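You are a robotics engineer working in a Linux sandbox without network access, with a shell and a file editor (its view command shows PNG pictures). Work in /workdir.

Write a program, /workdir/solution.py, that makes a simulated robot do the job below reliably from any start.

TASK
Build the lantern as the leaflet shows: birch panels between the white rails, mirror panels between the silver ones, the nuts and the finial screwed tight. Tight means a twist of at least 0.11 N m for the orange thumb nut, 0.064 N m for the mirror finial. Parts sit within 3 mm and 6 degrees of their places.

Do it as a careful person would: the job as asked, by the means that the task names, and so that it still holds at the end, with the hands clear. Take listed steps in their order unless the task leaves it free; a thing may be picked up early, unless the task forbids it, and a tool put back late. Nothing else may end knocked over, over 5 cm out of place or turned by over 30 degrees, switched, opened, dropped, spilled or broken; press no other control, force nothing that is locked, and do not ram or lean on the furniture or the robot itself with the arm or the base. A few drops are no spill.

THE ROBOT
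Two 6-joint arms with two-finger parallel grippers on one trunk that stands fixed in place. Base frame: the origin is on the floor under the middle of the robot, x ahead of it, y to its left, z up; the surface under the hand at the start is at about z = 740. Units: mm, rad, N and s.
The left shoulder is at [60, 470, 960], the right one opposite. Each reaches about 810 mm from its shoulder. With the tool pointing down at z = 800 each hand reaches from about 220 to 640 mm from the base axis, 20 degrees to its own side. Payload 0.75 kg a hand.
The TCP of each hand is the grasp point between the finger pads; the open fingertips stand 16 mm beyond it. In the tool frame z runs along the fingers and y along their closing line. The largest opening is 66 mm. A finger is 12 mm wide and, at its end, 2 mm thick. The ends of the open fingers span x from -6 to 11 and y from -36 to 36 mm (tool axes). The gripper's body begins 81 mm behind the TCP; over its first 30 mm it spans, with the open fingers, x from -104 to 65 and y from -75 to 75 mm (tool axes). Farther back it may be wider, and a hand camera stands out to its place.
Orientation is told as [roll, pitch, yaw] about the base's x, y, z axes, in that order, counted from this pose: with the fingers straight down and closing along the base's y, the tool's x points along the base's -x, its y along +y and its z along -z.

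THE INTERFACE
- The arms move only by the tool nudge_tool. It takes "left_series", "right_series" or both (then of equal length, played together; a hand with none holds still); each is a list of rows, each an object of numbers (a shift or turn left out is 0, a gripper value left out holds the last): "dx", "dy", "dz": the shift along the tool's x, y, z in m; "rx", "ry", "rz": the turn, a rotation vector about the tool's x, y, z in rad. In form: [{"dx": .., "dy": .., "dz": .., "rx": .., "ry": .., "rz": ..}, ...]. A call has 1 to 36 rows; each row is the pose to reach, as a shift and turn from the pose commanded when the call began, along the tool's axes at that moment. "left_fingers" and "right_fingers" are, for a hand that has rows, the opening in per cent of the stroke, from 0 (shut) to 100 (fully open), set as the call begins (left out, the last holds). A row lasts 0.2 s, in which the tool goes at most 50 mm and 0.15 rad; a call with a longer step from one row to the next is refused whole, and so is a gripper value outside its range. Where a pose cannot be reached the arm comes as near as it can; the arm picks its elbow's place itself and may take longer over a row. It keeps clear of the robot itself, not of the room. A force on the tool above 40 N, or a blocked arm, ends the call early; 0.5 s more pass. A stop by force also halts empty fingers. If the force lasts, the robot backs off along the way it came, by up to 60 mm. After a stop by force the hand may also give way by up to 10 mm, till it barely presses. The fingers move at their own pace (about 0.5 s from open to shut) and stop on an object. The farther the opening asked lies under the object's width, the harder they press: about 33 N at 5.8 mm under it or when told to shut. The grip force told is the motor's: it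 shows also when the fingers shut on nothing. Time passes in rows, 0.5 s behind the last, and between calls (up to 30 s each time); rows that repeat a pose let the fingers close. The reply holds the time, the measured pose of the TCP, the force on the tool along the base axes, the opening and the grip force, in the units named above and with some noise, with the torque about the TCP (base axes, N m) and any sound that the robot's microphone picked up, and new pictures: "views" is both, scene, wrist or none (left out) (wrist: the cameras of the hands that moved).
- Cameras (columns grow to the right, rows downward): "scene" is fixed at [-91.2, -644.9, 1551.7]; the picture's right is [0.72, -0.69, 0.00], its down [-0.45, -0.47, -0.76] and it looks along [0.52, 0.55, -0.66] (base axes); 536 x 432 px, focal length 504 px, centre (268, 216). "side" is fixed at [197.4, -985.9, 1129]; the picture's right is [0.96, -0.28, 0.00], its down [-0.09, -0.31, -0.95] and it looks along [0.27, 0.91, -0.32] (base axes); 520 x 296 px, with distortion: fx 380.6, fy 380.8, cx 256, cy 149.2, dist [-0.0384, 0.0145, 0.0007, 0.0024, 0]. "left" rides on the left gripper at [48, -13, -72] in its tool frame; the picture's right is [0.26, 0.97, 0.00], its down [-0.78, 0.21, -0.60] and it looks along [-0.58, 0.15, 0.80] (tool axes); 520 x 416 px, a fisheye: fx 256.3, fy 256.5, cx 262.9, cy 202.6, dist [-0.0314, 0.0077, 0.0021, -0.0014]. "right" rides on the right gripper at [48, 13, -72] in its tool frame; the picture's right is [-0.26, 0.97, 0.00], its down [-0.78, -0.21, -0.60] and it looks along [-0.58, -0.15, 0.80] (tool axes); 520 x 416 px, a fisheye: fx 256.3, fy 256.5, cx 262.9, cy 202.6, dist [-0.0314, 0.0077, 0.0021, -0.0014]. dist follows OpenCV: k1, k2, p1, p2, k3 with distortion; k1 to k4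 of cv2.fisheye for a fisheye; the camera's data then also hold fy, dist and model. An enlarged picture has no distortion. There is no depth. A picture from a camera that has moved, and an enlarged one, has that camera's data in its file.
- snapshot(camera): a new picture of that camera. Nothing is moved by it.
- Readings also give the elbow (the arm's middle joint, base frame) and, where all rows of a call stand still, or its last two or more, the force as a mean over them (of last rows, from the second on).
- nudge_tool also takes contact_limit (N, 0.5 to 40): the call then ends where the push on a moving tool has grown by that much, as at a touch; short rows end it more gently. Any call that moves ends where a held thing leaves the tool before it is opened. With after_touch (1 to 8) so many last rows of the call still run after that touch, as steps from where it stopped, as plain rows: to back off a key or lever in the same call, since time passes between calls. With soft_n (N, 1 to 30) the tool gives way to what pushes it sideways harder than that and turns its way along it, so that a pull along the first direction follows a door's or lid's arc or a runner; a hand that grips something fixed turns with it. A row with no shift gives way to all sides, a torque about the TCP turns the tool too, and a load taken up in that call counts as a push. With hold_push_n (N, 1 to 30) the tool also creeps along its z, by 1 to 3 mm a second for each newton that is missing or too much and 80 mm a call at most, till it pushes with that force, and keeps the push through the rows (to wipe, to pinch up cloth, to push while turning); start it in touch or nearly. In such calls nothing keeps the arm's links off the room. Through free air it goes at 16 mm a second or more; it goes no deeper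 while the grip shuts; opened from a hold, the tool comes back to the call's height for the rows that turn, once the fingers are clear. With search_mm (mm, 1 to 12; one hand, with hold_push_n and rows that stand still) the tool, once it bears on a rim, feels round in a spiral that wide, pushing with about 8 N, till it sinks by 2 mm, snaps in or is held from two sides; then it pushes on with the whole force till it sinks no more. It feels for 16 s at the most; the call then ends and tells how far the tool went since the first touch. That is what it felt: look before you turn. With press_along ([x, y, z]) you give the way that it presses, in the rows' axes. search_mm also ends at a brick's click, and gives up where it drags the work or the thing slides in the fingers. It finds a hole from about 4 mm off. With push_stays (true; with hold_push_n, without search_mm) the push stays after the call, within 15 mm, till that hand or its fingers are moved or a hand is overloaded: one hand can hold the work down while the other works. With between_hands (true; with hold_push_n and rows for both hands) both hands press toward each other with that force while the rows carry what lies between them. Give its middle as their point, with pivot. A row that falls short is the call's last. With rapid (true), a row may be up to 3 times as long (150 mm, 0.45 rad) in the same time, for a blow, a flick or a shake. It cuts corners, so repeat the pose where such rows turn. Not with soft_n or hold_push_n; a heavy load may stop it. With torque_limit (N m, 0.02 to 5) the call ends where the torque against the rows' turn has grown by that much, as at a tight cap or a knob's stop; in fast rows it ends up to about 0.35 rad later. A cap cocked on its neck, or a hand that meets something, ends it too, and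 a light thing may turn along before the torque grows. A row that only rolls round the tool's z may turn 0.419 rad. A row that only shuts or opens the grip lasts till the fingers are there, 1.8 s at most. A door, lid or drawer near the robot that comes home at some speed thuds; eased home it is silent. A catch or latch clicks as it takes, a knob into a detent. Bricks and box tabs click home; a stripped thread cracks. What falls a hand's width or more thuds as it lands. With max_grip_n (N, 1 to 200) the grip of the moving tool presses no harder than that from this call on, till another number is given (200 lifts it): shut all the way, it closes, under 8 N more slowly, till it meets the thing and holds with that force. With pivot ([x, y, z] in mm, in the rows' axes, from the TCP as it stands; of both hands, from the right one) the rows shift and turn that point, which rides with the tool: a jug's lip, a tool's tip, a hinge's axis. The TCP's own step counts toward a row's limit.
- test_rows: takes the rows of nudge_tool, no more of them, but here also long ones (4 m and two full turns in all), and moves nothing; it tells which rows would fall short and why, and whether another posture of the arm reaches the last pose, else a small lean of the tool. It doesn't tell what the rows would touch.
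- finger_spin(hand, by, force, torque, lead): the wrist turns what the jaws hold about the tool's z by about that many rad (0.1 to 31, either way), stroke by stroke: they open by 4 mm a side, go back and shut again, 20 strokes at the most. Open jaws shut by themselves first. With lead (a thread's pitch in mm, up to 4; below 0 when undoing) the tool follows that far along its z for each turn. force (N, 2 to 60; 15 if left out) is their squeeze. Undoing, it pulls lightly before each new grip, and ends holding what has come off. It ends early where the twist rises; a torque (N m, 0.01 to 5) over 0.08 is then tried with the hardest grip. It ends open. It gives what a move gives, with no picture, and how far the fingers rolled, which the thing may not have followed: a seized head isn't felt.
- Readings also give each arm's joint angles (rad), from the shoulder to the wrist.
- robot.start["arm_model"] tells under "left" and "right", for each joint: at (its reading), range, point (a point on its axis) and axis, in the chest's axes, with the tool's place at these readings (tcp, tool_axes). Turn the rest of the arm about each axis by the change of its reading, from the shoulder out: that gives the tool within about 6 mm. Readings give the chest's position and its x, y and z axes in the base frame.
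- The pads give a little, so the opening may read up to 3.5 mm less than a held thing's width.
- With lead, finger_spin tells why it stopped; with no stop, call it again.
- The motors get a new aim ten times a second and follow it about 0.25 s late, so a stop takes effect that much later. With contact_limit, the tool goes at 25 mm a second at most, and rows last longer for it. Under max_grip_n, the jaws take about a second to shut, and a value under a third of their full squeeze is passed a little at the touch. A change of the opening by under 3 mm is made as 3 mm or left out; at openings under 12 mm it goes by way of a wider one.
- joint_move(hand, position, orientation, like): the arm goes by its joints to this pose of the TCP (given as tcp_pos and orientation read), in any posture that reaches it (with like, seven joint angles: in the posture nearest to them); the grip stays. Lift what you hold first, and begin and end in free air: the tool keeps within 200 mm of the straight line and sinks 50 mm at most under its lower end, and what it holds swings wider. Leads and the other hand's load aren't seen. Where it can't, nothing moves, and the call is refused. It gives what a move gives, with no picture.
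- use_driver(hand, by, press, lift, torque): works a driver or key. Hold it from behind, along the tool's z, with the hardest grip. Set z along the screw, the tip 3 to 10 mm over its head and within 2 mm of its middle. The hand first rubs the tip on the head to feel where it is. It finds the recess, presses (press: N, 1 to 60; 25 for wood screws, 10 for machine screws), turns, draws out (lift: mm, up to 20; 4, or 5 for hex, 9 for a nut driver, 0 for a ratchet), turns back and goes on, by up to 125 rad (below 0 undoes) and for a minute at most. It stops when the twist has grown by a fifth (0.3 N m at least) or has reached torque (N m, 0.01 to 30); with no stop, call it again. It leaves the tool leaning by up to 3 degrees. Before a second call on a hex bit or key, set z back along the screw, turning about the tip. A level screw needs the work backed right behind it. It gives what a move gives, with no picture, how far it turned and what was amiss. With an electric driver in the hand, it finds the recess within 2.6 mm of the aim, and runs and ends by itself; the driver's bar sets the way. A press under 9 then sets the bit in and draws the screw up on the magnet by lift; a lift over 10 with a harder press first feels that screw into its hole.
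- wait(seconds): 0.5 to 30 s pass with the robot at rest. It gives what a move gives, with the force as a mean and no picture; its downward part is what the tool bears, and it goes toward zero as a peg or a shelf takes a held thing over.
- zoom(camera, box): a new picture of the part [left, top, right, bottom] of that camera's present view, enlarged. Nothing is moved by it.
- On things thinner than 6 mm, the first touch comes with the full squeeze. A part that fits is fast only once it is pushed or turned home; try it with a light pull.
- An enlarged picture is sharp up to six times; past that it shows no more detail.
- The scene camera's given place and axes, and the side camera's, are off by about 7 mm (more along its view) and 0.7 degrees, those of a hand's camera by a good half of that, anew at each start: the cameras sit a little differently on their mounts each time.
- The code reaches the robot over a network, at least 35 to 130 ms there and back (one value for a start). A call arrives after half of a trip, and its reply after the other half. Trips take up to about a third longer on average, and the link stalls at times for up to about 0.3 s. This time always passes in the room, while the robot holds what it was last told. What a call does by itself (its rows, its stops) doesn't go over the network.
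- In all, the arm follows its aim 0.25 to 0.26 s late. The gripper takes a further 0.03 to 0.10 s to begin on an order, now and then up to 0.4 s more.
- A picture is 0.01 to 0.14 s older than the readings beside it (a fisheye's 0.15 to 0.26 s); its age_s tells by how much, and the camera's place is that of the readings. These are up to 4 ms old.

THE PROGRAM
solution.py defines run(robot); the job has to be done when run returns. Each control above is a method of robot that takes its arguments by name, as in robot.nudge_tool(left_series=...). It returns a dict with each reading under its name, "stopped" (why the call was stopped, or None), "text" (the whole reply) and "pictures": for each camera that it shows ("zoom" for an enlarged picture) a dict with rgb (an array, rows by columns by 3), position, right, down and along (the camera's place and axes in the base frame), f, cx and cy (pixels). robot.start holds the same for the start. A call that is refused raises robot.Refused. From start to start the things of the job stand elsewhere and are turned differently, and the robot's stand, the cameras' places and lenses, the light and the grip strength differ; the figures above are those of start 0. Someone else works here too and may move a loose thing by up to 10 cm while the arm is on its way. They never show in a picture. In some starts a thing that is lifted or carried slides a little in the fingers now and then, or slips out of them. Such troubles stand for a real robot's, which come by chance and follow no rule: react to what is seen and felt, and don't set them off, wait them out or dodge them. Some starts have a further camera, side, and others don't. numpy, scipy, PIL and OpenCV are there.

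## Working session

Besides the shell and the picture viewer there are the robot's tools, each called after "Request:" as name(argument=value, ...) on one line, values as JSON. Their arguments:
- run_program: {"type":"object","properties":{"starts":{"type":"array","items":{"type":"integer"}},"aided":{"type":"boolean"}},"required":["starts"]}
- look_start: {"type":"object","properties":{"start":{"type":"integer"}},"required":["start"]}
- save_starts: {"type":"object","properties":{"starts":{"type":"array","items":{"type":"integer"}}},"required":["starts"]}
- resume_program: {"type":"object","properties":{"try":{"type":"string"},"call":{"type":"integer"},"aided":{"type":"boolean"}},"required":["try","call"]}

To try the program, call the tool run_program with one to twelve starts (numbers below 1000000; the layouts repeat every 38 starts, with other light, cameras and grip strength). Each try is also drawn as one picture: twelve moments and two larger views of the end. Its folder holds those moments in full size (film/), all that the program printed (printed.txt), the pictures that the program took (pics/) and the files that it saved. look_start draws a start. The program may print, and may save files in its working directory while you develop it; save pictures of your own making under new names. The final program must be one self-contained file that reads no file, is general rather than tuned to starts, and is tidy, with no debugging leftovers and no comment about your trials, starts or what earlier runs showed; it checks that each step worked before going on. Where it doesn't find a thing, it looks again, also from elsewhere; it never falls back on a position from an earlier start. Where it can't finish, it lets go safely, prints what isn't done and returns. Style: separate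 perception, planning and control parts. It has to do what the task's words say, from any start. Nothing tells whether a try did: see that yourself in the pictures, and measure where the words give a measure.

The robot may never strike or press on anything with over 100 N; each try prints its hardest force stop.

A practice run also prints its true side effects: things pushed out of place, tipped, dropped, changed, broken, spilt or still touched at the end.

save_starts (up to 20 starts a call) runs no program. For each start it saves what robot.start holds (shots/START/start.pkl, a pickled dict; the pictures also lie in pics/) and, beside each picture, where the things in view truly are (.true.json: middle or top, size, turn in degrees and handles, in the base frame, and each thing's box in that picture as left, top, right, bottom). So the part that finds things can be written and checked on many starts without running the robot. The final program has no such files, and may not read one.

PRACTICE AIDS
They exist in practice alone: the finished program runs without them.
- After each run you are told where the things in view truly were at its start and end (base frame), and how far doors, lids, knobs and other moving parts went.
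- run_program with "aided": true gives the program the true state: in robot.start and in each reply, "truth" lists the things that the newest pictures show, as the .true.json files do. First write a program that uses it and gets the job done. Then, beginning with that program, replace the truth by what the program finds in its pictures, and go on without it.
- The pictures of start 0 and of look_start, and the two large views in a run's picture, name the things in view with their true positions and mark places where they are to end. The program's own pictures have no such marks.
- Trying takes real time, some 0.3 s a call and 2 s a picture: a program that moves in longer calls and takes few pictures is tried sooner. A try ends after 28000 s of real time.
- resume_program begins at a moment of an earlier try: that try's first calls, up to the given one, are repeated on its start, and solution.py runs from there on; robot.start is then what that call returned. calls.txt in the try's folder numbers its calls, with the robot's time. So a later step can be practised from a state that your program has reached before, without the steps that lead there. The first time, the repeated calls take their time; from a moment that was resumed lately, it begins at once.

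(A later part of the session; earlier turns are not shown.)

```bash
cd /workdir && cat src/c_edges.py src/e_vision.py src/f_calibration.py
```

```text
# ======================================================================
# Models: edges
#
# An edge point is a row of place (3), tangent (3), outward direction (3) and
# shade: 1 where the thing is brighter than what lies outside, -1 where it is
# darker, 0 where it may be either.
# ======================================================================

def line(start, end, outward, shade=0, step=3.):
    start, end = np.array(start, float), np.array(end, float)
    length = np.linalg.norm(end - start)
    count = max(2, int(round(length / step)))
    places = start + np.outer((np.arange(count) + 0.7) / (count + 0.4), end - start)
    return np.c_[places, np.tile(np.r_[(end - start) / length, outward, shade], (count, 1))]


def circle(radius, z, shade=0, count=24):
    """The rim of a disc or, with a negative radius, of a hole."""
    out = corners(count, 1., 0., np.pi / count)
    return np.c_[out * abs(radius) + [0, 0, z], -out[:, 1], out[:, 0], out[:, 2],
                 out * np.sign(radius), np.full(count, shade)]


def polygon(points, shade=0, step=3., hole=False):
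    """The rim of a level face whose corners go anticlockwise."""
    return np.vstack([line(a, b, np.cross(b - a, [0, 0, -1 if hole else 1]) / np.linalg.norm(b - a), shade, step)
                      for a, b in zip(points, np.roll(points, -1, axis=0))])


def flanks(eye, radius, low, high, shade=0, centre=(0., 0.), step=3.):
    """The two outlines of an upright cylinder as an eye sees them."""
    away = np.array(centre) - eye[:2]
    half = np.arccos(min(radius / np.linalg.norm(away), 0.99))
    outs = [np.array([np.cos(a), np.sin(a)]) for a in (heading(-away) + half, heading(-away) - half)]
    return np.vstack([line((*(centre + radius * o), low), (*(centre + radius * o), high), (*o, 0), shade, step)
                      for o in outs])


def moved(edges, pose):
    turn = pose[:3, :3].T
    return np.c_[apply(pose, edges[:, :3]), edges[:, 3:6] @ turn, edges[:, 6:9] @ turn, edges[:, 9]]


def finger_edges(opening):
    """The outline of both fingers' ends as the hand's own camera sees it."""
    upper, lower = np.array([7.8, 0.68, FINGERTIP]), np.array([-1.58, 0., FINGERTIP - 2.33])
    one = np.vstack([line(upper, upper + (6.95, 16.16, -36), (0, 1, .3), -1, 2.),
                     line(lower, lower + (-12.96, 3.56, -36), (-1, -1, 0), -1, 2.),
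                     line(upper, lower, (0, -1, .5), -1, 2.)])
    one = moved(one, shift(y=opening / 2))
    return np.vstack([one, moved(one, np.diag([1., -1, 1, 1]))])


# ======================================================================
# Perception: pictures, and fitting a model's edges to them
# ======================================================================

class View:
    """A picture with its camera's pose, that pose's covariance and what may hide things in it."""

    FISHEYE_EDGE = 1.03

    def __init__(self, picture, pose=None, cov=None, blockers=None):
        self.rgb = cv2.GaussianBlur(picture["rgb"].astype(np.float32), (0, 0), 0.7)
        self.focal = np.array([picture["f"], picture.get("fy", picture["f"])])
        self.centre = np.array([picture["cx"], picture["cy"]]) - 0.5
        self.bend = picture["dist"] if picture.get("model") == "fisheye" else None
        self.pose, self.cov, self.blockers = pose, cov, blockers

    @property
    def eye(self):
        return self.pose[:3, 3]

    def among(self, *solids):
        """The same view with more that may hide things."""
        view = copy.copy(self)
        view.blockers = Solids.join([self.blockers, *solids])
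        return view

    def pixels(self, local):
        """Where points given in the camera's axes lie in the picture."""
        if self.bend is None:
            return local[..., :2] / np.maximum(local[..., 2:], 1e-3) * self.focal + self.centre
        radius = np.maximum(np.hypot(local[..., 0], local[..., 1]), 1e-9)
        angle = np.arctan2(radius, local[..., 2])
        bent = angle * np.polyval([*self.bend[3::-1], 1.], angle ** 2)
        return local[..., :2] * (bent / radius)[..., None] * self.focal + self.centre

    def covers(self, pixels, margin=4):
        size = np.array(self.rgb.shape[1::-1])
        inside = ((pixels > margin) & (pixels < size - 1 - margin)).all(-1)
        if self.bend is not None:
            inside &= np.linalg.norm((pixels - self.centre) / self.focal, axis=-1) < self.FISHEYE_EDGE
        return inside

    def sample(self, pixels):
        pixels = np.clip(pixels, -9, 9999).astype(np.float32)
        return cv2.remap(self.rgb, pixels[..., 0], pixels[..., 1], cv2.INTER_LINEAR,
                         borderMode=cv2.BORDER_REPLICATE)

    def sees(self, points):
        seen = self.covers(self.pixels(apply(inverse(self.pose), points)))
        if self.blockers is not None and seen.any():
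            seen[seen] = ~self.blockers.hide(self.eye, points[seen])
        return seen

    def colours(self, points):
        """The colours at those of the points that are in sight."""
        points = points[self.sees(points)]
        if not len(points):
            return np.zeros((0, 3))
        return self.sample(self.pixels(apply(inverse(self.pose), points))[None])[0]


class Trace:
    """How strong an edge there is along the normal of each of a model's edge points."""

    STEP = 0.5

    def __init__(self, view, pose, edges, cov, least=2.):
        to_camera = inverse(view.pose) @ pose
        local, turn = apply(to_camera, edges[:, :3]), to_camera[:3, :3]
        self.pixels = view.pixels(local)
        rates = np.stack([view.pixels(local + 0.01 * axis) - self.pixels for axis in turn.T], 2) / 0.01
        along = np.einsum("nij,nj->ni", rates, edges[:, 3:6])
        along /= np.linalg.norm(along, axis=1, keepdims=True) + 1e-9
        normal = along[:, ::-1] * [1, -1]
        normal *= np.where(np.einsum("ni,nij,nj->n", normal, rates, edges[:, 6:9]) < 0, -1, 1)[:, None]
        slope = np.einsum("ni,nij->nj", normal, rates)
        self.normal = normal
        self.jacobian = np.c_[slope, np.cross(edges[:, :3], slope)]
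        self.scale = np.median(np.linalg.norm(slope, axis=1))
        deviation = np.sqrt(np.einsum("ni,ij,nj->n", self.jacobian, cov, self.jacobian))
        self.reach = float(np.clip(3 * np.percentile(deviation, 90), least, 60))
        steps = np.arange(-np.ceil(self.reach) - 1.5, np.ceil(self.reach) + 1.6, self.STEP)
        spots = self.pixels[:, None] + steps[:, None] * normal[:, None]
        colours = sum(view.sample(spots + aside * along[:, None]) for aside in (-1.5, 0, 1.5)) / 3
        drop, shade = colours[:, :-2] - colours[:, 2:], edges[:, 9:]
        contrast = np.where(shade == 0, np.sqrt((drop ** 2).mean(2)), drop @ np.float32([.5, .3, .2]) * shade)
        brightness = colours[:, 1:-1].mean(2)
        self.strength = np.maximum(contrast, 0) * np.sqrt(150 / (brightness + 30))
        self.offsets = steps[1:-1]

    def appeal(self, blur):
        """Between 0 and 1 for each point and offset: is there an edge about here?"""
        score = self.strength ** 2 / (self.strength ** 2 + 7. ** 2)
        width = max(1, int(blur / self.STEP))
        score = gaussian_filter1d(maximum_filter(score, (1, width)), blur / self.STEP / 2, axis=1)
        return score - score.mean(1, keepdims=True)

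    def nearest(self):
        """The offset and the weight of the most likely edge for each point."""
        left, middle, right = self.strength[:, :-2], self.strength[:, 1:-1], self.strength[:, 2:]
        peaks = (middle >= left) & (middle > right) & (middle > 2.5)
        offsets = self.offsets[1:-1]
        score = np.where(peaks, np.sqrt(middle) * np.exp(-0.5 * (offsets / (0.7 * self.reach)) ** 2), 0)
        best = np.arange(len(score)), score.argmax(1)
        curve = np.minimum(left[best] - 2 * middle[best] + right[best], -1e-6)
        offset = offsets[best[1]] + np.clip(0.5 * (left[best] - right[best]) / curve, -1, 1) * self.STEP
        return offset, np.where(score[best] > 0, np.minimum(middle[best] / 12, 1), 0)


Fit = namedtuple("Fit", "pose cov information match count")


def visible_edges(model, pose, view):
    eye = apply(inverse(pose), view.eye)
    edges = model.edges(eye)
    if model.solids is not None:
        edges = edges[~model.solids.grown(-0.4).hide(eye, edges[:, :3])]
    return edges[view.sees(apply(pose, edges[:, :3]))]


def best_twist(traces, cov):
    """The twist under which the edges are best met, by a sampling search that narrows down."""
    random = np.random.default_rng(0)
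    prior = np.linalg.inv(cov)
    mean, scatter = np.zeros(6), cov * 1.5
    for share in (5, 7, 10, 14, 20):
        twists = mean + random.standard_normal((500, 6)) @ np.linalg.cholesky(scatter).T
        twists[0] = mean
        score = -0.5 * np.einsum("ni,ij,nj->n", twists, prior, twists)
        for trace in traces:
            appeal = trace.appeal(max(1.5, trace.reach / share))
            columns = np.rint((trace.jacobian @ twists.T - trace.offsets[0]) / trace.STEP).astype(int)
            columns = np.clip(columns, 0, appeal.shape[1] - 1)
            score += 0.4 * np.take_along_axis(appeal, columns, 1).sum(0)
        best = twists[np.argsort(-score)[:25]]
        mean, scatter = best[:8].mean(0), np.cov(best.T) * 1.3 + scatter * 0.08
    return mean


def fit(model, guess, cov, views):
    """The pose near a guess at which a model's edges lie best on the views' edges.

    Each view's camera may be off by its own covariance. The result also tells the share of
    the edge points in sight that met an edge, and how many there were.
    """
    prior = np.linalg.inv(cov)
    shown = [(view, visible_edges(model, guess, view)) for view in views]
    shown = [(view, edges) for view, edges in shown if len(edges) >= 6]
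    if not shown:
        return Fit(guess, cov, np.zeros((6, 6)), 0., 0)
    doubts = [carry(inverse(guess) @ view.pose, view.cov) + spread(1e-3, 1e-4) for view, _ in shown]
    traces = [Trace(view, guess, edges, cov + doubt, 4.) for (view, edges), doubt in zip(shown, doubts)]
    pose = guess @ from_twist(best_twist(traces, cov))
    widest = max(trace.reach for trace in traces)
    own = [np.zeros(6) for _ in shown]
    for round_, reach in enumerate((np.clip(widest / 5, 3.5, 8), 3.5, 2.5, 2.)):
        if round_ in (0, 2):
            sights = [visible_edges(model, pose, view) for view, _ in shown]
        found = []
        for index, (view, _) in enumerate(shown):
            if len(sights[index]):
                trace = Trace(view, pose @ from_twist(own[index]), sights[index], np.zeros((6, 6)), reach)
                offset, weight = trace.nearest()
                found.append((index, trace, offset + trace.jacobian @ own[index], weight))
        step, away = np.zeros(6), to_twist(inverse(guess) @ pose)
        for tolerance in (reach / 2, reach / 3, reach / 4):
            information, pull, couplings = np.zeros((6, 6)), np.zeros(6), []
            for index, trace, offset, weight in found:
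                noise = max(tolerance, 0.5, 0.12 * trace.scale)
                rest = offset - trace.jacobian @ (step + own[index])
                weighted = trace.jacobian.T * (0.3 * weight / noise ** 2 / (1 + (rest / noise) ** 2 / 2) ** 2)
                hessian, gradient = weighted @ trace.jacobian, weighted @ offset
                gain = np.linalg.inv(hessian + np.linalg.inv(doubts[index]))
                information += hessian - hessian @ gain @ hessian
                pull += gradient - hessian @ gain @ gradient
                couplings.append((index, gain @ gradient, gain @ hessian))
            step = np.linalg.solve(information + prior, pull - prior @ away)
            for index, alone, shared in couplings:
                own[index] = alone - shared @ step
        pose = pose @ from_twist(step)
    met = [(weight > 0.25) & (np.abs(offset - trace.jacobian @ (step + own[index])) < max(0.9, 0.25 * trace.scale))
           for index, trace, offset, weight in found]
    met = np.concatenate(met) if met else np.zeros(1)
    information = (information + information.T) / 2
    return Fit(pose, np.linalg.inv(information + prior), information, met.mean(), len(met))


# ======================================================================
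# Perception: where the hands and their cameras truly are
# ======================================================================

class Calibration:
    """Links the joints' readings to the world, whose axes are those of the lantern's base.

    For each arm it holds the readings' offsets, how far the links sag under their weight and
    how the camera sits; and it holds where the base stands. All follow by least squares from
    pictures of the base and of the fingers.
    """

    SAG = np.array([0., -0.8e-3, 0., 0., 0., 0.])
    ARM_DOUBT = np.r_[[0.06] * 6, 1e-5, 1e-3, 1.5e-3, 4e-3, 4e-3, 1e-5, [5.] * 3, [0.5 * DEG] * 3]
    BASE_DOUBT = np.array([60., 60., 4., 10 * DEG])
    JOINT_NOISE = 0.8e-3

    def __init__(self, base):
        arm = np.r_[np.zeros(6), self.SAG, np.zeros(6)]
        self.start = np.r_[arm, arm, base[:3, 3], heading(base[:2, 0])]
        self.prior = np.diag(np.r_[self.ARM_DOUBT, self.ARM_DOUBT, self.BASE_DOUBT] ** -2.)
        self.base_sights, self.finger_sights = [], []
        self._adopt(self.start.copy(), np.linalg.inv(self.prior))

    def _adopt(self, values, cov):
        self.values, self.cov = values, cov
        self.root = inverse(shift(*values[36:39]) @ turn_z(values[39]))
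        self.mount = {side: camera_mount(side) @ from_twist(values[self._slots(side)][12:]) for side in SIDES}

    @staticmethod
    def _slots(side):
        return slice(0, 18) if side == "left" else slice(18, 36)

    def _error(self, side, q):
        values = self.values[self._slots(side)]
        return values[:6] + values[6:12] * weight_torques(side, q)

    def tool(self, side, q):
        return self.root @ forward(side, q + self._error(side, q))

    def camera(self, side, q):
        return self.tool(side, q) @ self.mount[side]

    def shoulder(self, side):
        return apply(self.root, SHOULDER[side])

    def readings(self, side, tool):
        """The joints' readings with which the tool truly is at a pose; None if there are none."""
        true = backward(side, inverse(self.root) @ tool)
        if true is None:
            return None
        return true - self._error(side, true - self.values[self._slots(side)][:6])

    def _linearised(self, side, q):
        """The camera's pose, how its twist follows the values, and the noise of that twist."""
        camera = self.camera(side, q)
        joints = adjoint(inverse(self.mount[side])) @ jacobian(side, q + self._error(side, q))
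        slopes = np.zeros((6, len(self.values)))
        slopes[:, self._slots(side)] = np.c_[joints, joints * weight_torques(side, q), np.eye(6)]
        to_camera = adjoint(inverse(camera))
        slopes[:, 36:39] = -to_camera[:, :3] @ self.root[:3, :3]
        slopes[:, 39] = -to_camera[:, 5]
        return camera, slopes, joints @ joints.T * self.JOINT_NOISE ** 2 + spread(0.15, 0.03)

    def camera_cov(self, side, q):
        _, slopes, noise = self._linearised(side, q)
        return slopes @ self.cov @ slopes.T + noise

    def saw_base(self, side, q, camera, information):
        """Takes in a camera's pose in the world, with the information of its twist."""
        self.base_sights.append((side, q, camera, information))
        self.solve()

    def saw_fingers(self, side, mount, information):
        self.finger_sights.append((side, mount, information))
        self.solve()

    def solve(self):
        for _ in range(6):
            hessian, gradient = self.prior.copy(), self.prior @ (self.start - self.values)
            terms = []
            for side, q, seen, information in self.base_sights:
                camera, slopes, noise = self._linearised(side, q)
                terms.append((to_twist(inverse(camera) @ seen), slopes, information, noise))
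            for side, seen, information in self.finger_sights:
                slopes = np.zeros((6, len(self.values)))
                slopes[:, self._slots(side)][:, 12:] = np.eye(6)
                terms.append((to_twist(inverse(self.mount[side]) @ seen), slopes, information, spread(0.1, 0.1)))
            for miss, slopes, information, noise in terms:
                weight = np.linalg.solve(np.eye(6) + information @ noise, information)
                unexplained = np.linalg.solve(np.eye(6) + weight @ slopes @ self.cov @ slopes.T, weight)
                weight = weight / (1 + miss @ unexplained @ miss / 30)
                hessian += slopes.T @ weight @ slopes
                gradient += slopes.T @ weight @ miss
            step = np.linalg.solve(hessian, gradient)
            self._adopt(self.values + step, np.linalg.inv(hessian))
            if step @ hessian @ step < 4:
                break
```

```bash
cd /workdir && cat src/g_finding.py src/h_world.py
```

```text
# ======================================================================
# Perception: finding things
# ======================================================================

def overhead(view, height, xs, ys):
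    """A view redrawn as a map of a level plane, x along the rows, and where that map is valid."""
    size = len(ys), len(xs)
    xs, ys = (cv2.resize(axis[None], (len(axis) // 4, 1))[0] for axis in (xs, ys))
    points = np.stack(np.broadcast_arrays(xs[:, None], ys[None, :], float(height)), -1)
    pixels = view.pixels(apply(inverse(view.pose), points))
    seen = view.sees(points.reshape(-1, 3)).reshape(points.shape[:2])
    return view.sample(cv2.resize(pixels, size)), cv2.resize(cv2.erode(seen.astype(np.uint8), None), size) > 0


def base_candidates(view, level):
    """Poses at which the base's bright rails and ring seem to lie, the likeliest first."""
    step = 1.5
    grid = np.arange(-300, 300, step)
    xs, ys = grid + view.eye[0], grid + view.eye[1]
    colours, valid = overhead(view, level + RAIL_TOP, xs, ys)
    ridges = cv2.morphologyEx(colours.min(2), cv2.MORPH_TOPHAT, np.ones((7, 7), np.uint8)) * valid
    ridges = cv2.GaussianBlur(np.sqrt(ridges), (0, 0), 1.)
    mean, square = (cv2.blur(image, (97, 97))[48:-48, 48:-48] for image in (ridges, ridges ** 2))
    contrast = np.sqrt(np.maximum(square - mean ** 2, 0) + 1)
    x, y = np.mgrid[-48:49, -48:49] * step
    found = []
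    for scale, yaw in itertools.product((0.88, 0.94, 1., 1.06, 1.12), np.arange(-30, 30, 6) * DEG):
        radius, angle = np.hypot(x, y) / scale, (np.arctan2(y, x) - yaw + 30 * DEG) % (60 * DEG) - 30 * DEG
        out, along = radius * np.cos(angle), np.abs(radius * np.sin(angle))
        shape = (radius > RING[0]) & (radius < RING[1])
        for near, far in RAILS:
            shape |= (out > near) & (out < far) & (along < RAIL_HALF)
        shape = cv2.GaussianBlur(shape.astype(np.float32), (0, 0), 1.)
        scores = cv2.matchTemplate(ridges, shape / shape.std(), cv2.TM_CCOEFF) / contrast
        row, column = np.unravel_index(scores.argmax(), scores.shape)
        middle = np.array([xs[row + 48], ys[column + 48], level + RAIL_TOP])
        found.append((scores.max(), shift(*view.eye + (middle - view.eye) / scale - [0, 0, RAIL_TOP]) @ turn_z(yaw)))
    return [pose for _, pose in sorted(found, key=lambda entry: -entry[0])[:4]]


def find_base(view, level):
    """The base's pose in a view whose camera pose is only roughly known; None if it isn't seen."""
    fits = [fit(BARE_BASE, pose, spread((2, 2, 8), (5, 5, 3)), [view]) for pose in base_candidates(view, level)]
    best = max(fits, key=lambda result: result.match * result.count)
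    best = fit(BARE_BASE, best.pose, spread((1, 1, 4), 2), [view])
    return best.pose if best.match > 0.5 and best.count > 150 else None


def long_rods_swapped(views):
    """Whether the long rods stand where the model has the short ones."""
    evidence = np.zeros(2)
    for view, rod in itertools.product(views, range(6)):
        edges = flanks(view.eye, **rod_outline(rod, ROD_TOPS[1] + 6, ROD_TOPS[0] - 2))
        edges = edges[view.sees(edges[:, :3])]
        if len(edges):
            appeal = Trace(view, np.eye(4), edges, np.zeros((6, 6)), 8.).appeal(2.)
            evidence[rod % 2] += appeal[:, appeal.shape[1] // 2].sum()
    return evidence[1] > evidence[0]


def white_sides(views):
    """The three sides with white rails: their flanks are light, the silver ones mirror the dark plate."""
    shades = [[], []]
    for view, side in itertools.product(views, range(6)):
        eye = apply(turn_z(-side * 60 * DEG), view.eye)
        face, out = (RAILS[1, 1], 1) if eye[0] > SLOT else (RAILS[0, 0], -1)
        if abs(eye[0] - face) > 0.3 * eye[2]:
            spots = box([face + 0.5 * out], np.linspace(-15, 15, 7), [(PLATE_TOP + RAIL_TOP) / 2])
            shades[side % 2] += list(view.colours(apply(turn_z(side * 60 * DEG), spots)).mean(1))
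    return list(range(int(np.median(shades[1]) > np.median(shades[0])), 6, 2))


def find_mount(side, pictures):
    """How a hand's camera sits, from the open fingers' outline in several of its pictures."""
    still = dict(pictures[0], rgb=np.mean([picture["rgb"] for picture in pictures], axis=0))
    view = View(still, camera_mount(side), np.zeros((6, 6)))
    outline = Model([], [finger_edges(STROKE)])
    fits = [fit(outline, shift(z=depth), spread((4, 3, 3), 0.5), [view]) for depth in (-9, -3, 3, 9)]
    best = fit(outline, max(fits, key=lambda result: result.match).pose, spread(1.5, 0.5), [view])
    if best.match < 0.6:
        return None
    mount = inverse(best.pose) @ view.pose
    return mount, adjoint(mount).T @ best.information @ adjoint(mount)


def edge_maps(views, height, xs, ys):
    """The edges at a height, as the views agree on them: maps of their direction and of twice it."""
    maps, cover = np.zeros((4, len(xs), len(ys)), np.float32), 0.3
    for view in views:
        colours, valid = overhead(view, height, xs, ys)
        along_x, along_y = (cv2.Sobel(np.sqrt(colours), cv2.CV_32F, *order) / 10 for order in ((0, 1), (1, 0)))
        steepness = (view.eye[2] - height) / np.sqrt((xs[:, None] - view.eye[0]) ** 2 + (ys - view.eye[1]) ** 2 + 1e4)
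        weight = (valid * np.minimum(steepness, 1.5) ** 2).astype(np.float32)
        xx, yy, xy = (np.einsum("ijk,ijk->ij", *pair) for pair in
                      ((along_x, along_x), (along_y, along_y), (along_x, along_y)))
        size = xx + yy + 0.25
        maps[:2] += np.array([along_x @ [1, 1, 1], along_y @ [1, 1, 1]]) * (weight / np.sqrt(3 * size))
        maps[2:] += np.array([xx - yy, 2 * xy]) * (weight / size)
        cover = cover + weight
    return maps / cover


def outline_scores(maps, outline, step):
    """How well an outline lies on the maps' edges with its origin at each spot."""
    half = int(np.abs(outline[:, :2]).max() / step) + 2
    cells = np.rint(outline[:, :2] / step).astype(int).T + half
    outward, shade = np.arctan2(outline[:, 7], outline[:, 6]), outline[:, 9]
    wanted = np.array([-shade * np.cos(outward), -shade * np.sin(outward),
                       (shade == 0) * np.cos(2 * outward), (shade == 0) * np.sin(2 * outward)])
    kernels = np.zeros((4, 2 * half + 1, 2 * half + 1), np.float32)
    np.add.at(kernels, (slice(None), *cells), wanted / len(outline))
    return sum(cv2.filter2D(plane, -1, kernel, borderType=cv2.BORDER_CONSTANT)
               for plane, kernel in zip(maps, kernels) if kernel.any())


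def candidates(kind, views, region, count):
    """Poses within the bounds of some points at which a part may stand, with scores, the best first."""
    step = 1.25 if kind.radius < 40 else 2.
    xs, ys = (np.arange(low - kind.radius, high + kind.radius, step)
              for low, high in zip(region.min(0)[:2], region.max(0)[:2]))
    maps = edge_maps(views, kind.outline[0, 2], xs, ys)
    best, best_yaw = np.full(maps.shape[1:], -1., np.float32), np.zeros(maps.shape[1:], np.float32)
    for yaw in np.arange(0, 2 * np.pi / kind.folds, 2 * step / kind.radius) if kind.folds else [0.]:
        scores = outline_scores(maps, moved(kind.outline, turn_z(yaw)), step)
        best_yaw[scores > best] = yaw
        best = np.maximum(best, scores)
    cells = zip(*np.nonzero((best == maximum_filter(best, 17)) & (best > 0.2)))
    return [(best[row, column], shift(xs[row], ys[column]) @ turn_z(best_yaw[row, column]))
            for row, column in sorted(cells, key=lambda cell: -best[cell])[:count]]


def fit_standing(kind, guess, views, doubt):
    """Fits a part that stands on the mat, within about `doubt` mm of a guess."""
    turn = doubt / kind.radius / DEG if kind.folds else 0.01
    return fit(kind, guess, spread((doubt, doubt, 0.6), (0.3, 0.3, turn)), views)


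def find_parts(kind, views, region, count):
    """Likely poses of parts of a kind, each with a merit between 0 and 2."""
    found = []
    for score, pose in candidates(kind, views, region, 3 * count + 3):
        rim = apply(pose, kind.outline[:, :3])
        near = sorted(views, key=lambda view: np.linalg.norm(view.eye - rim[0]))
        near = list(itertools.islice((view for view in near if view.sees(rim).mean() > 0.7), 3))
        result = fit_standing(kind, pose, near, 1.5)
        if result.match > 0.42:
            found.append((score + result.match, result.pose))
    return found


def whiteness(panel, views):
    """The share of a panel's faces that looks white: much of a birch panel's, little of a mirror's."""
    shares = []
    for view in views:
        eye = apply(inverse(panel), view.eye)
        spots = box([2.5 * np.sign(eye[0])], np.linspace(-18, 18, 7), np.linspace(30, 85, 8))
        colours = view.colours(apply(panel, spots))
        if abs(eye[0]) > 0.12 * np.linalg.norm(eye) and len(colours) > 20:
            shares.append(((colours.min(1) > 0.8 * colours.max(1)) & (colours.min(1) > 70)).mean())
    return np.median(shares) if shares else 0.3


def find_things(views, region, wanted, known):
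    """The parts that stand in a region, as pairs of kind and pose: at most the wanted numbers.

    They are taken by their merit, and none may run into another or into the known solids.
    """
    counts = Counter()
    for kind, count in wanted.items():
        counts[BIRCH if kind in PANELS else kind] += count
    found = [(merit, kind, pose) for kind, count in counts.items() for merit, pose in find_parts(kind, views, region, count)]
    things, left = [], Counter(wanted)
    for merit, kind, pose in sorted(found, key=lambda entry: -entry[0]):
        if kind in PANELS and whiteness(pose, views) < 0.6:
            kind = MIRROR
        pose = levelled(pose, 0.)
        note("found", kind.name, merit, pose[:2, 3], left[kind], known.distance(apply(pose, kind.skin)).min())
        if merit > 0.95 and left[kind] > 0 and known.distance(apply(pose, kind.skin)).min() > -1:
            things.append((kind, pose))
            known = Solids.join([known, Solids.of([apply(pose, kind.skin)])])
            left[kind] -= 1
    return things


def fit_seen(kind, guess, cov, view):
    """Fits a part as one camera sees it: the camera's own error goes into the part's pose."""
    exact = copy.copy(view)
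    exact.cov = spread(0.05, 0.02)
    return fit(kind, guess, cov + carry(inverse(guess) @ view.pose, view.cov), [exact])


# ======================================================================
# Planning: what stands where, and free ways through it
# ======================================================================

class Trouble(Exception):
    """A step didn't work."""


class Blocked(Trouble):
    """An arm has no free way."""


class Lost(Trouble):
    """A part isn't where it was thought to be."""

    def __init__(self, thing, text):
        super().__init__(text)
        self.thing = thing


class Thing:
    """Something on the table. A part is `placed` once it is where it belongs."""

    def __init__(self, kind, pose, placed=False):
        self.kind, self.pose, self.placed = kind, pose, placed

    @property
    def skin(self):
        return apply(self.pose, self.kind.skin)

    @property
    def solids(self):
        return self.kind.solids.at(self.pose)


Load = namedtuple("Load", "thing in_hand width")
Hand = namedtuple("Hand", "side q opening load")


class World:
    """The things on the table, and how much room they and the other arm leave a hand."""

    LEAFLET_FOOT, LEAFLET_LEAN = 205., 0.3
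    ARM_RADIUS = 40.
    CLUTTER, OVER_ALL = 14., 140.
    MAT_NEAR = -160.

    def __init__(self, calibration):
        self.calibration = calibration
        self.things = [Thing(BASE, np.eye(4), placed=True)]

    def from_robot(self, ahead, aside, up):
        """A point given from the middle of the base along the robot's axes."""
        return self.calibration.root[:3, :3] @ (ahead, aside, up)

    def loose(self, kind):
        return [thing for thing in self.things if thing.kind is kind and not thing.placed]

    def solids(self, without=()):
        return Solids.join([thing.solids for thing in self.things if thing not in without])

    def arm_points(self, hand):
        """Points on a hand and what it holds, and points along the middle of its arm."""
        tool = self.calibration.tool(hand.side, hand.q)
        joints = apply(self.calibration.root, chain(hand.side, hand.q)[1])
        skin = [apply(tool, hand_skin(hand.side, hand.opening))]
        if hand.load:
            skin.append(apply(tool @ hand.load.in_hand, hand.load.thing.kind.skin))
        return np.vstack(skin), np.vstack([np.linspace(joints[1], joints[2], 8), np.linspace(joints[2], joints[3], 10)])

    def room(self, side, others=(), without=()):
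        return Room(self, side, others, without)


class Room:
    """Tells for one hand how far it, and what it holds, would be from everything else."""

    FAR = 30.
    PALM_MARGIN, OTHER_ARM_MARGIN = 5., 20.

    def __init__(self, world, side, others, without):
        self.world, self.side, self.calibration = world, side, world.calibration
        self.points = np.vstack([thing.skin for thing in world.things if thing not in without])
        self.others = [world.arm_points(hand) for hand in others]
        self.ahead = self.calibration.root[:3, 0]

    def readings(self, tool):
        """The joints' readings for a pose of the tool; None unless they are well within range."""
        q = self.calibration.readings(self.side, tool)
        return q if q is not None and (q > JOINT_LOW).all() and (q < JOINT_HIGH).all() else None

    def _distance(self, solids, points):
        low, high = solids.points.min(0) - self.FAR, solids.points.max(0) + self.FAR
        points = points[((points > low) & (points < high)).all(1)]
        return solids.distance(points).min() if len(points) else self.FAR

    def clearance(self, tool, opening, load=None, low=False):
        """The least gap round the hand at a pose. If `low`, the fingers may come down to the mat."""
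        palm, front = PALM[self.side].grown(self.PALM_MARGIN).at(tool), fingers(opening).at(tool)
        if load:
            front = Solids.join([front, load.thing.kind.solids.at(tool @ load.in_hand)])
        solids = Solids.join([palm, front])
        behind = solids.points @ self.ahead - World.LEAFLET_LEAN * solids.points[:, 2]
        gaps = [self.FAR, palm.points[:, 2].min() - World.CLUTTER, World.LEAFLET_FOOT - behind.max(),
                self._distance(solids, self.points)]
        if not low:
            gaps.append(front.points[:, 2].min() - World.CLUTTER)
        return min(gaps + self._gaps_to_others(solids))

    def _gaps_to_others(self, solids):
        return [gap_ for skin, links in self.others for gap_ in
                (solids.distance(links).min() - World.ARM_RADIUS - self.OTHER_ARM_MARGIN,
                 self._distance(solids.grown(self.OTHER_ARM_MARGIN / 2), skin))]

    def crowded(self, tool):
        """Whether the other arm would be too near with the hand at a pose."""
        return min(self._gaps_to_others(hand_solids(self.side, STROKE).at(tool))) < 15

    def climb(self, q, opening, load):
        """Postures straight up from one, till the hand and its load are over all or the reach ends."""
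        tool = self.calibration.tool(self.side, q)
        lowest = self.world.arm_points(Hand(self.side, q, opening, load))[0][:, 2].min()
        path = [q]
        for rise in np.arange(15, World.OVER_ALL - lowest + 15, 15):
            higher = self.readings(shift(z=rise) @ tool)
            if higher is None or np.abs(higher - path[-1]).max() > 0.2:
                break
            path.append(higher)
        return path

    def route(self, start, end, opening, load=None, margin=18.):
        """A way between two postures: straight up, across in joint space, and straight down.

        The middle is lifted at the shoulder where it has to be.
        """
        def gap_at(q):
            return self.clearance(self.calibration.tool(self.side, q), opening, load)

        def free(a, b):
            size, done = np.abs(b - a) @ LEVERS, 0.
            gap_a, gap_b = (gap_at(q) if any(q is end for end in ends) else margin + 2 for q in (a, b))
            while done < size:
                room = gap_at(a + (b - a) * done / size)
                if room < min(margin, gap_a - 2 + 0.1 * done, gap_b - 2 + 0.1 * (size - done)):
                    return False
                done += max(12., 1.3 * room)
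            return True

        def exits(q):
            path = self.climb(q, opening, load)
            least = min(margin, gap_at(q)) - 2
            path = path[:1] + list(itertools.takewhile(lambda higher: gap_at(higher) > least, path[1:]))
            return [path, path[:1]] if len(path) > 1 else [path]

        ends = [start, end]
        if np.abs(end - start) @ LEVERS < 150 and free(start, end):
            return [end]
        lifts = (0., 0.12, 0.25, 0.4, 0.6)
        for up, down in itertools.product(exits(start), exits(end)):
            ends = [up[-1], down[-1]]
            for extra in sorted(itertools.product(lifts, lifts), key=sum):
                a, b = (q - [0, lift, 0, 0, 0, 0] if lift else q for q, lift in zip(ends, extra))
                if free(a, b) and free(ends[0], a) and free(b, ends[1]):
                    return up[1:] + [a, b] + down[::-1]
        return None


def camera_aimed(side, target, distance, orientation):
    """The tool's pose at which the camera has a target well clear of the fingers."""
    ray = np.array([-0.29, -0.12 * SIGN[side], 0.95])
    return shift(*target) @ orientation @ shift(*-(camera_mount(side)[:3, 3] + distance * ray))


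def bearing_from(room, target):
    """The azimuth in which a hand's shoulder has a place."""
    return heading(np.asarray(target) - room.calibration.shoulder(room.side))


def look_posture(room, target, distance, swing=0., tilt=0., roll=0.):
    """A free posture for looking at a place, as near as may be to the one wished for; or None."""
    changes = itertools.product((0, 25, -25, 50, -50), (0, 8, -8, 16, 24, 32, 40, 50), (0, 40, 90))
    for aside, lower, back in sorted(changes, key=lambda c: abs(c[0]) / 2 + abs(c[1]) + c[2] / 4):
        orientation = lean(bearing_from(room, target) + swing + aside * DEG, tilt + lower * DEG, roll)
        tool = camera_aimed(room.side, target, distance + back, orientation)
        q = room.readings(tool)
        if q is not None and room.clearance(tool, STROKE) > 20:
            return q
    return None


def watch_posture(room, points, blockers, across):
    """A free posture whose camera has the points well in sight, looking across another line of sight."""
    target, options = points.mean(0), []
    for swing, tilt, distance in itertools.product(range(-60, 61, 20), (15, 30, 42, 52), (190, 230, 290)):
        tool = camera_aimed(room.side, target, distance, lean(bearing_from(room, target) + swing * DEG, tilt * DEG))
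        q = room.readings(tool)
        if q is not None:
            options.append((watch_merit(tool @ camera_mount(room.side), points, blockers, across) - abs(swing) / 200,
                            tool, q))
    for merit, tool, q in sorted(options, key=lambda option: -option[0]):
        if room.clearance(tool, STROKE) > 18:
            return merit, q
    return None


def watch_merit(camera, points, blockers, across):
    ray = points.mean(0) - camera[:3, 3]
    distance = np.linalg.norm(ray)
    return 4 * (~blockers.hide(camera[:3, 3], points)).mean() - 1.5 * (ray @ across / distance) ** 2 - distance / 200
```

```bash
cd /workdir && cat src/i_grasps.py src/k_control.py src/l_arm.py
```

```text
# ======================================================================
# Planning: which hand takes a part, and how
# ======================================================================

Stance = namedtuple("Stance", "cost side grasp pose tool")
Move = namedtuple("Move", "cost thing take place put")

PLAY_TO_TAKE, PLAY_TO_LEAVE = 18., 10.
LEAST_GAP = 2.
WORST_COST, DETOUR_COST = 14., 2.


def along(pose, aside, up):
    """The shift that takes a part from its place to a point of the way out."""
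    return shift(*aside * pose[:3, 0] + [0, 0, up])


def strain(q):
    """How awkward a posture is: stretched out, twisted, or with the wrist nearly straight."""
    return max(0., 0.95 - q[2]) * 3 + max(0., 0.6 - q[4]) * 4 + abs(q[3]) * 0.4 + abs(q[5]) * 0.15


def least_gap(room, tools, opening, enough):
    """The least gap round the hand along straight lines through some poses."""
    least = np.inf
    for start, end in zip(tools, tools[1:]):
        done, length = 0., gap(start, end)[0]
        while least >= enough and done < length:
            here = room.clearance(blend(start, end, done / length), opening, low=True)
            least, done = min(least, here), done + max(5., 1.5 * here)
    return least


def stance(room, place, grasp, play, limit=np.inf, enough=LEAST_GAP):
    """The best way to stand at a place with a grasp, at a cost under a limit; None if there is none."""
    reached = []
    for turn, skew in itertools.product(place.turns, place.skews):
        pose = place.pose @ turn
        tool = pose @ grasp.tool @ shift(*PAD) @ turn_x(skew) @ shift(*-PAD)
        low = room.readings(tool)
        high = None if low is None else room.readings(along(pose, *place.way[-1]) @ tool)
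        if high is not None and np.abs(high - low).max() < 1.:
            reached.append(Stance(max(strain(low), strain(high)) + abs(skew) * 12, room.side, grasp, pose, tool))
    best = None
    for option in sorted(reached, key=lambda option: option.cost):
        if option.cost >= limit:
            break
        tool, opening = option.tool, min(grasp.width + play, STROKE)
        least = least_gap(room, [tool, shift(z=place.way[-1][1]) @ tool], opening, enough)
        if least >= enough and len(place.way) > 1:
            tools = [tool] + [along(option.pose, *step) @ tool for step in place.way]
            least = min(least, least_gap(room, tools, grasp.width, enough))
        cost = option.cost + max(0., 7 - least) * 0.15
        if least >= enough and cost < limit:
            best, limit = option._replace(cost=cost), cost
    return best


def plan_move(rooms, kind, starts, place, limit):
    """The easiest way for one hand to carry a part to a place; `starts` maps parts to their places."""
    best = None
    for grasp, room in itertools.product(kind.grasps, rooms):
        if grasp.cost >= limit:
            break
        put = stance(room, place, grasp, PLAY_TO_LEAVE, limit - grasp.cost)
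        for thing, start in starts.items() if put else ():
            take = stance(room, start, grasp, PLAY_TO_TAKE, 2 * (limit - grasp.cost - put.cost))
            if take:
                limit = grasp.cost + put.cost + take.cost / 2
                best = Move(limit, thing, take, place, put)
    return best


def stopovers(world, kind):
    """Where a part may wait for another grasp: a panel in a free slot, the others on the mat."""
    solids = world.solids()
    if kind in PANELS:
        slots = [slot(kind, side) for side in range(6)]
        return [place for place in slots if solids.distance(apply(place.pose, [(0, 0, 50)]))[0] > 5]
    spots = [world.from_robot(ahead, aside, 0) for ahead in range(-135, 100, 35) for aside in range(-280, 281, 35)
             if ahead - kind.radius > World.MAT_NEAR]
    spots = [spot for spot in spots if solids.distance(np.array([spot + [0, 0, 5]]))[0] > kind.radius + 38]
    spots.sort(key=lambda spot: max(np.linalg.norm(spot - world.calibration.shoulder(side)) for side in SIDES))
    yaws = np.arange(0, 360 / kind.folds, 30) * DEG if kind.folds else [0.]
    return [Place(kind, shift(*spot) @ turn_z(yaw), kind.turns, [(0, 45)]) for spot in spots[:12:2] for yaw in yaws]


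def in_slot(pose):
    return pose[2, 3] > PLATE_TOP / 2 and abs(np.hypot(*pose[:2, 3]) - SLOT) < 3


def pickup(kind, pose):
    """Where a loose part stands, as a place to take it from. A panel may be taken askew from its holder."""
    if in_slot(pose):
        return Place(kind, pose, kind.turns, [(0, POST_TOP - PLATE_TOP + 10)])
    if kind in PANELS:
        return Place(kind, pose, kind.turns, [(0, 36)], skews=np.array([0, -4, 4, -8, 8]) * DEG)
    return Place(kind, pose, kind.turns, [(0, 50)])


def plan_detour(rooms, world, starts, seat, limit):
    """The first leg of the easiest way to a seat by a stopover. Its cost is that of both legs."""
    best = None
    for stop in stopovers(world, seat.kind):
        again = {None: pickup(seat.kind, stop.pose)}
        second = gap(stop.pose, seat.pose)[0] > 10 and plan_move(rooms, seat.kind, again, seat, limit - 0.5)
        first = second and plan_move(rooms, seat.kind, starts, stop, limit - second.cost)
        if first:
            best = first._replace(cost=first.cost + second.cost)
            limit = best.cost - 0.5
    return best


def plan_next(world, seat):
    """Which loose part goes to a seat, and its next move: straight there if that is easy enough."""
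    rooms, things = [world.room(side) for side in SIDES], world.loose(seat.kind)
    waiting = [thing for thing in things if in_slot(thing.pose)]
    starts = {thing: pickup(thing.kind, thing.pose) for thing in waiting or things}
    best = plan_move(rooms, seat.kind, starts, seat, WORST_COST)
    if best is None or best.cost > DETOUR_COST + 1.2:
        best = plan_detour(rooms, world, starts, seat, best.cost - DETOUR_COST if best else WORST_COST) or best
    if best is None:
        raise Trouble("no way to bring the %s to its place" % seat.kind.name)
    return best


def plan_put(world, side, load, places):
    """The first of some places to which a hand can bring what it holds, and its stance there."""
    room, grasp = world.room(side), Grasp(inverse(load.in_hand), load.width, 0.)
    for place in places:
        put = stance(room, place, grasp, PLAY_TO_LEAVE, enough=-0.5)
        if put:
            return place, put
    raise Trouble("no place for the %s as it is held" % load.thing.kind.name)


# ======================================================================
# Control: the arms
# ======================================================================

class Link:
    """Passes calls on to the robot and keeps the newest readings."""

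    def __init__(self, robot):
        self.robot, self.reply = robot, robot.start

    def call(self, name, **arguments):
        reply = getattr(self.robot, name)(**arguments)
        if "left_tcp_pos" in reply:
            self.reply = reply
        return reply

    def pose(self, side):
        roll, pitch, yaw = self.reply[side + "_orientation"]
        return shift(*self.reply[side + "_tcp_pos"]) @ turn_z(yaw) @ turn_y(pitch) @ turn_x(roll) @ TOOL_DOWN

    def joints(self, side):
        """The joints' readings, refined by the reading of the tool's pose."""
        q = np.delete(self.reply[side + "_joint angles"], 2)
        weights = 1 / np.r_[[0.17] * 3, [0.8e-3] * 3]
        slopes = jacobian(side, q) * weights[:, None]
        miss = to_twist(inverse(forward(side, q)) @ self.pose(side)) * weights
        return q + np.linalg.solve(slopes.T @ slopes + np.eye(6) / 0.6e-3 ** 2, slopes.T @ miss)


class Play:
    """How far each joint rests from its command: it sags, and friction holds it back.

    `bearing` is 1 or -1 for a joint that is being dragged one way or the other. What the rough
    model misses is learnt on the way, by a small Kalman filter for each of the three big joints.
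    """

    SAG = np.array([0, 3.0, 2.2, 6., 6., 6.]) * 1e-3
    FRICTION = np.array([2.8, 3., 9., 4., 4., 5.]) * 1e-3
    FRICTION_UNDER_LOAD = np.array([0, 1.7, 0, 0, 0, 0]) * 1e-3
    JERK = np.array([0.7, 0.7, 2.5]) * 1e-3
    TAKE_UP = 1.2e-3

    def __init__(self, side):
        self.side, self.bearing = side, np.zeros(6)
        self.learnt = np.zeros((6, 2))
        self.cov = np.tile(np.diag([3e-3, 2e-3]) ** 2, (6, 1, 1))

    def lag(self, q):
        torques = weight_torques(self.side, q)
        friction = self.FRICTION + self.FRICTION_UNDER_LOAD * np.abs(torques) + self.learnt[:, 1]
        return self.SAG * torques + self.learnt[:, 0] - self.bearing * friction

    def command(self, previous, q):
        """The command that takes the joints on from one posture to the next."""
        self.bearing = np.clip(self.bearing + (q - previous) / self.TAKE_UP, -1, 1)
        self.doubt(np.abs(q - previous).max() * 4e-5)
        return q - self.lag(q)

    def doubt(self, variance):
        self.cov += np.diag([1., 0.15]) * variance * (self.cov[:, :1, :1] < 3e-3 ** 2 + 10 * variance)

    def learn(self, miss, noise):
        for joint in np.flatnonzero(np.abs(self.bearing[:3]) == 1):
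            slope, cov = np.array([1., -self.bearing[joint]]), self.cov[joint]
            gain = cov @ slope / (slope @ cov @ slope + noise ** 2 + self.JERK[joint] ** 2)
            self.learnt[joint] += gain * miss[joint]
            self.cov[joint] = cov - np.outer(gain, slope @ cov)


class Drive:
    """Moves one arm so that its joints' readings follow a path.

    The robot takes steps from its last command, so that command is kept count of. After a stop it
    is only guessed, and the drive isn't `sure` till it is restarted.
    """

    ROW_TIME = 0.2

    def __init__(self, link, side):
        self.link, self.side, self.play = link, side, Play(side)
        self.goal = self.command = self.q
        self.sure = False

    @property
    def q(self):
        return self.link.joints(self.side)

    @property
    def opening(self):
        return self.link.reply[self.side + "_gripper_width"]

    def _rest_at(self, q):
        self.play.bearing[:] = 0
        self.goal, self.command = q, q - self.play.lag(q)

    def restart(self, q):
        """Commands a posture outright. For free air."""
        self._rest_at(q)
        aim = forward(self.side, self.command)
        r = aim @ TOOL_DOWN
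        orientation = [np.arctan2(r[2, 1], r[2, 2]), -np.arcsin(r[2, 0]), np.arctan2(r[1, 0], r[0, 0])]
        reply = self.link.call("joint_move", hand=self.side, position=aim[:3, 3].tolist(),
                               orientation=[float(angle) for angle in orientation], like=np.insert(q, 2, 0).tolist())
        self.sure = not reply["stopped"]

    def resume(self):
        """Takes up the count after the robot has moved or stopped by itself."""
        self.play.doubt(5e-3 ** 2)
        self._rest_at(self.q)
        self.sure = False

    def timed(self, path, speed):
        """One posture a row along a path, gently gaining and losing speed."""
        path = np.array([self.goal] + list(path))
        path = np.vstack([path[:1]] + [np.linspace(a, b, 2 + int(np.abs(b - a).max() / 0.08))[1:]
                                       for a, b in zip(path, path[1:])])
        tools = [forward(self.side, q) for q in path]
        steps = np.c_[[gap(a, b) for a, b in zip(tools, tools[1:])], np.abs(np.diff(path, axis=0)).max(1)]
        limits = np.array([speed, min(0.68, speed / 120), min(1.1, speed / 50)]) * self.ROW_TIME
        rows = np.r_[0, np.cumsum((steps / limits).max(1) + 1e-9)]
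        for count in itertools.count(max(1, int(rows[-1]))):
            middles = np.arange(count) + 0.5
            paces = np.minimum(1, np.minimum(middles / 1.5, (count - middles) / 2))
            if paces.sum() >= rows[-1]:
                marks = np.cumsum(paces) / paces.sum() * rows[-1]
                return list(np.array([np.interp(marks, rows, column) for column in path.T]).T)

    def _nudge(self, twists, opening=None, **options):
        rows = [dict(zip(("dx", "dy", "dz", "rx", "ry", "rz"), (twist / [1e3, 1e3, 1e3, 1, 1, 1]).tolist()))
                for twist in twists]
        if opening is not None:
            options[self.side + "_fingers"] = float(np.clip(100 * opening / STROKE, 0, 100))
        reply = self.link.call("nudge_tool", **{self.side + "_series": rows}, **options)
        if reply["stopped"]:
            self.resume()
        return reply

    def send(self, postures, **options):
        """Plays one posture a row. Returns the last reply; after a stop the rest is left out."""
        aims = [forward(self.side, self.command)]
        for q in postures:
            self.command, self.goal = self.play.command(self.goal, q), q
            aim = forward(self.side, self.command)
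            parts = int(max(np.array(gap(aims[-1], aim)) / [49, 0.147])) + 1
            aims += [blend(aims[-1], aim, part / parts) for part in range(1, parts + 1)]
        while True:
            twists = [to_twist(inverse(aims[0]) @ aim) for aim in aims[1:37]]
            twists = list(itertools.takewhile(lambda twist: np.linalg.norm(twist[3:]) < 2.9, twists))
            reply, aims = self._nudge(twists, **options), aims[len(twists):]
            if reply["stopped"] or len(aims) == 1:
                return reply

    def follow(self, path, speed=220., rest=0, free=True, **options):
        """Follows a path of postures, and rests for some rows. In `free` air it learns the play."""
        postures = self.timed(path, speed)
        reply = self.send(postures + postures[-1:] * rest, **options)
        if free and not reply["stopped"]:
            self.play.learn(self.q - self.goal, 0. if speed <= 40 else 4e-3)
        return reply

    def work_fingers(self, opening, **options):
        return self._nudge([np.zeros(6)], opening, **options)

    def settle(self):
        """Makes the big joints' readings their goal and leaves their command as it is. For free air."""
        q = self.q
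        self.play.learnt[:3, 0] += (q - self.command - self.play.lag(q))[:3]
        self.goal = np.r_[q[:3], self.goal[3:]]

    def relax(self):
        """Takes any push off, by commanding the posture that the arm is in."""
        self.play.bearing[:] = 0
        self.goal = self.q
        return self.send([self.goal])


class Arm:
    """One arm with its hand and camera, working in the world's axes."""

    def __init__(self, link, side, world):
        self.link, self.side, self.world = link, side, world
        self.drive = Drive(link, side)
        self.lens = View(link.robot.start["pictures"][side])
        self.other = self.load = None

    @property
    def calibration(self):
        return self.world.calibration

    @property
    def tool(self):
        return self.calibration.tool(self.side, self.drive.q)

    @property
    def goal(self):
        return self.calibration.tool(self.side, self.drive.goal)

    @property
    def held(self):
        """The pose of what the hand holds."""
        return self.tool @ self.load.in_hand

    def holding(self, pose):
        """The tool's pose at which what the hand holds is at a pose."""
        return pose @ inverse(self.load.in_hand)

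    @property
    def hand(self):
        return Hand(self.side, self.drive.q, self.drive.opening, self.load)

    def room(self, *without, alone=False):
        return self.world.room(self.side, [] if alone else [self.other.hand], without)

    def readings(self, tool):
        q = self.calibration.readings(self.side, tool)
        if q is None:
            raise Trouble("a pose is out of reach")
        return q

    def line(self, *tools):
        """The postures along straight lines through poses of the tool."""
        path = []
        for start, end in zip((self.goal, *tools), tools):
            count = int(max(np.array(gap(start, end)) / [8, 0.05])) + 1
            path += [self.readings(blend(start, end, step / count)) for step in range(1, count + 1)]
        return path

    def _check(self, reply):
        """Raises what went wrong in a move, if anything did."""
        if self.load and self.drive.opening < max(1., self.load.width - 4.5):
            lost, self.load = self.load.thing, None
            lost.pose = self.tool
            raise Lost(lost, "the %s slipped out of the fingers" % lost.kind.name)
        if reply["stopped"]:
            raise Trouble("the %s arm was stopped: %s" % (self.side, reply["stopped"]))

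    def glide(self, *tools, **options):
        """Goes along straight lines through poses of the tool."""
        self._check(self.drive.follow(self.line(*tools), **options))

    def travel(self, q, opening=None, **options):
        """Goes to a posture by a free way."""
        widest = max(self.drive.opening, opening or 0)
        route = self.room().route(self.drive.goal, q, widest, self.load)
        if route is None:
            raise Blocked("no free way for the %s arm" % self.side)
        self._check(self.drive.follow(route, opening=opening, **options))
        off = np.abs(self.drive.q - q).max()
        note("travel", self.side, len(route), off * 1e3, self.drive.sure)
        if off > 0.04 or not self.drive.sure:
            self.drive.restart(q)

    def steer(self, point, target, free=True, speed=25.):
        """Takes a point of the hand a short way from free air to a target; returns what is left of the way.

        The wrist's joints move in jerks, so this is done with the three big joints alone.
        """
        self.drive.settle()
        q = self.drive.q
        for _ in range(3):
            tool = self.calibration.tool(self.side, q)
            slopes = tool[:3, :3] @ (adjoint(shift(*-point)) @ jacobian(self.side, q))[:3, :3]
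            q[:3] += np.linalg.solve(slopes, target - apply(tool, point))
        self._check(self.drive.follow([np.r_[q[:3], self.drive.goal[3:]]], speed=speed, free=free))
        note("steer", self.side, apply(self.tool, point) - target, (self.drive.q - self.drive.goal) * 1e3)
        return target - apply(self.tool, point)

    def aim(self, point, target, tolerance, tries=4):
        """Steers till a point of the hand is at its target; its height may be off by twice the tolerance."""
        for _ in range(tries):
            if np.linalg.norm(self.steer(point, target) * [1, 1, 0.5]) < tolerance:
                break

    def grip(self, force=200.):
        self.drive.work_fingers(0., max_grip_n=force)

    def let_go(self, opening):
        self.load = None
        self.drive.work_fingers(opening)

    def view_of(self, picture):
        q = self.drive.q
        tool = self.calibration.tool(self.side, q)
        blockers = [fingers(self.drive.opening).grown(1.5).at(tool),
                    hand_solids(self.other.side, self.other.drive.opening).grown(1.5).at(self.other.tool)]
        view = View(picture, tool @ self.calibration.mount[self.side], self.calibration.camera_cov(self.side, q),
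                    Solids.join(blockers))
        view.side, view.q = self.side, q
        return view

    def wide_picture(self):
        return self.link.call("snapshot", camera=self.side)["pictures"][self.side]

    def wide_view(self):
        return self.view_of(self.wide_picture())

    def close_view(self, points):
        """An enlarged view that takes in the given points, as far as the camera can."""
        pixels = self.lens.pixels(apply(inverse(self.calibration.camera(self.side, self.drive.q)), points))
        size = np.array(self.lens.rgb.shape[1::-1])
        low, high = np.clip(pixels.min(0), 0, size), np.clip(pixels.max(0), 0, size)
        half = np.clip((high - low).max() / 2 + 6, 42, size.min() / 2)
        middle = np.clip((low + high) / 2, half, size - half)
        frame = np.r_[middle - half, middle + half].tolist()
        return self.view_of(self.link.call("zoom", camera=self.side, box=frame)["pictures"]["zoom"])
```

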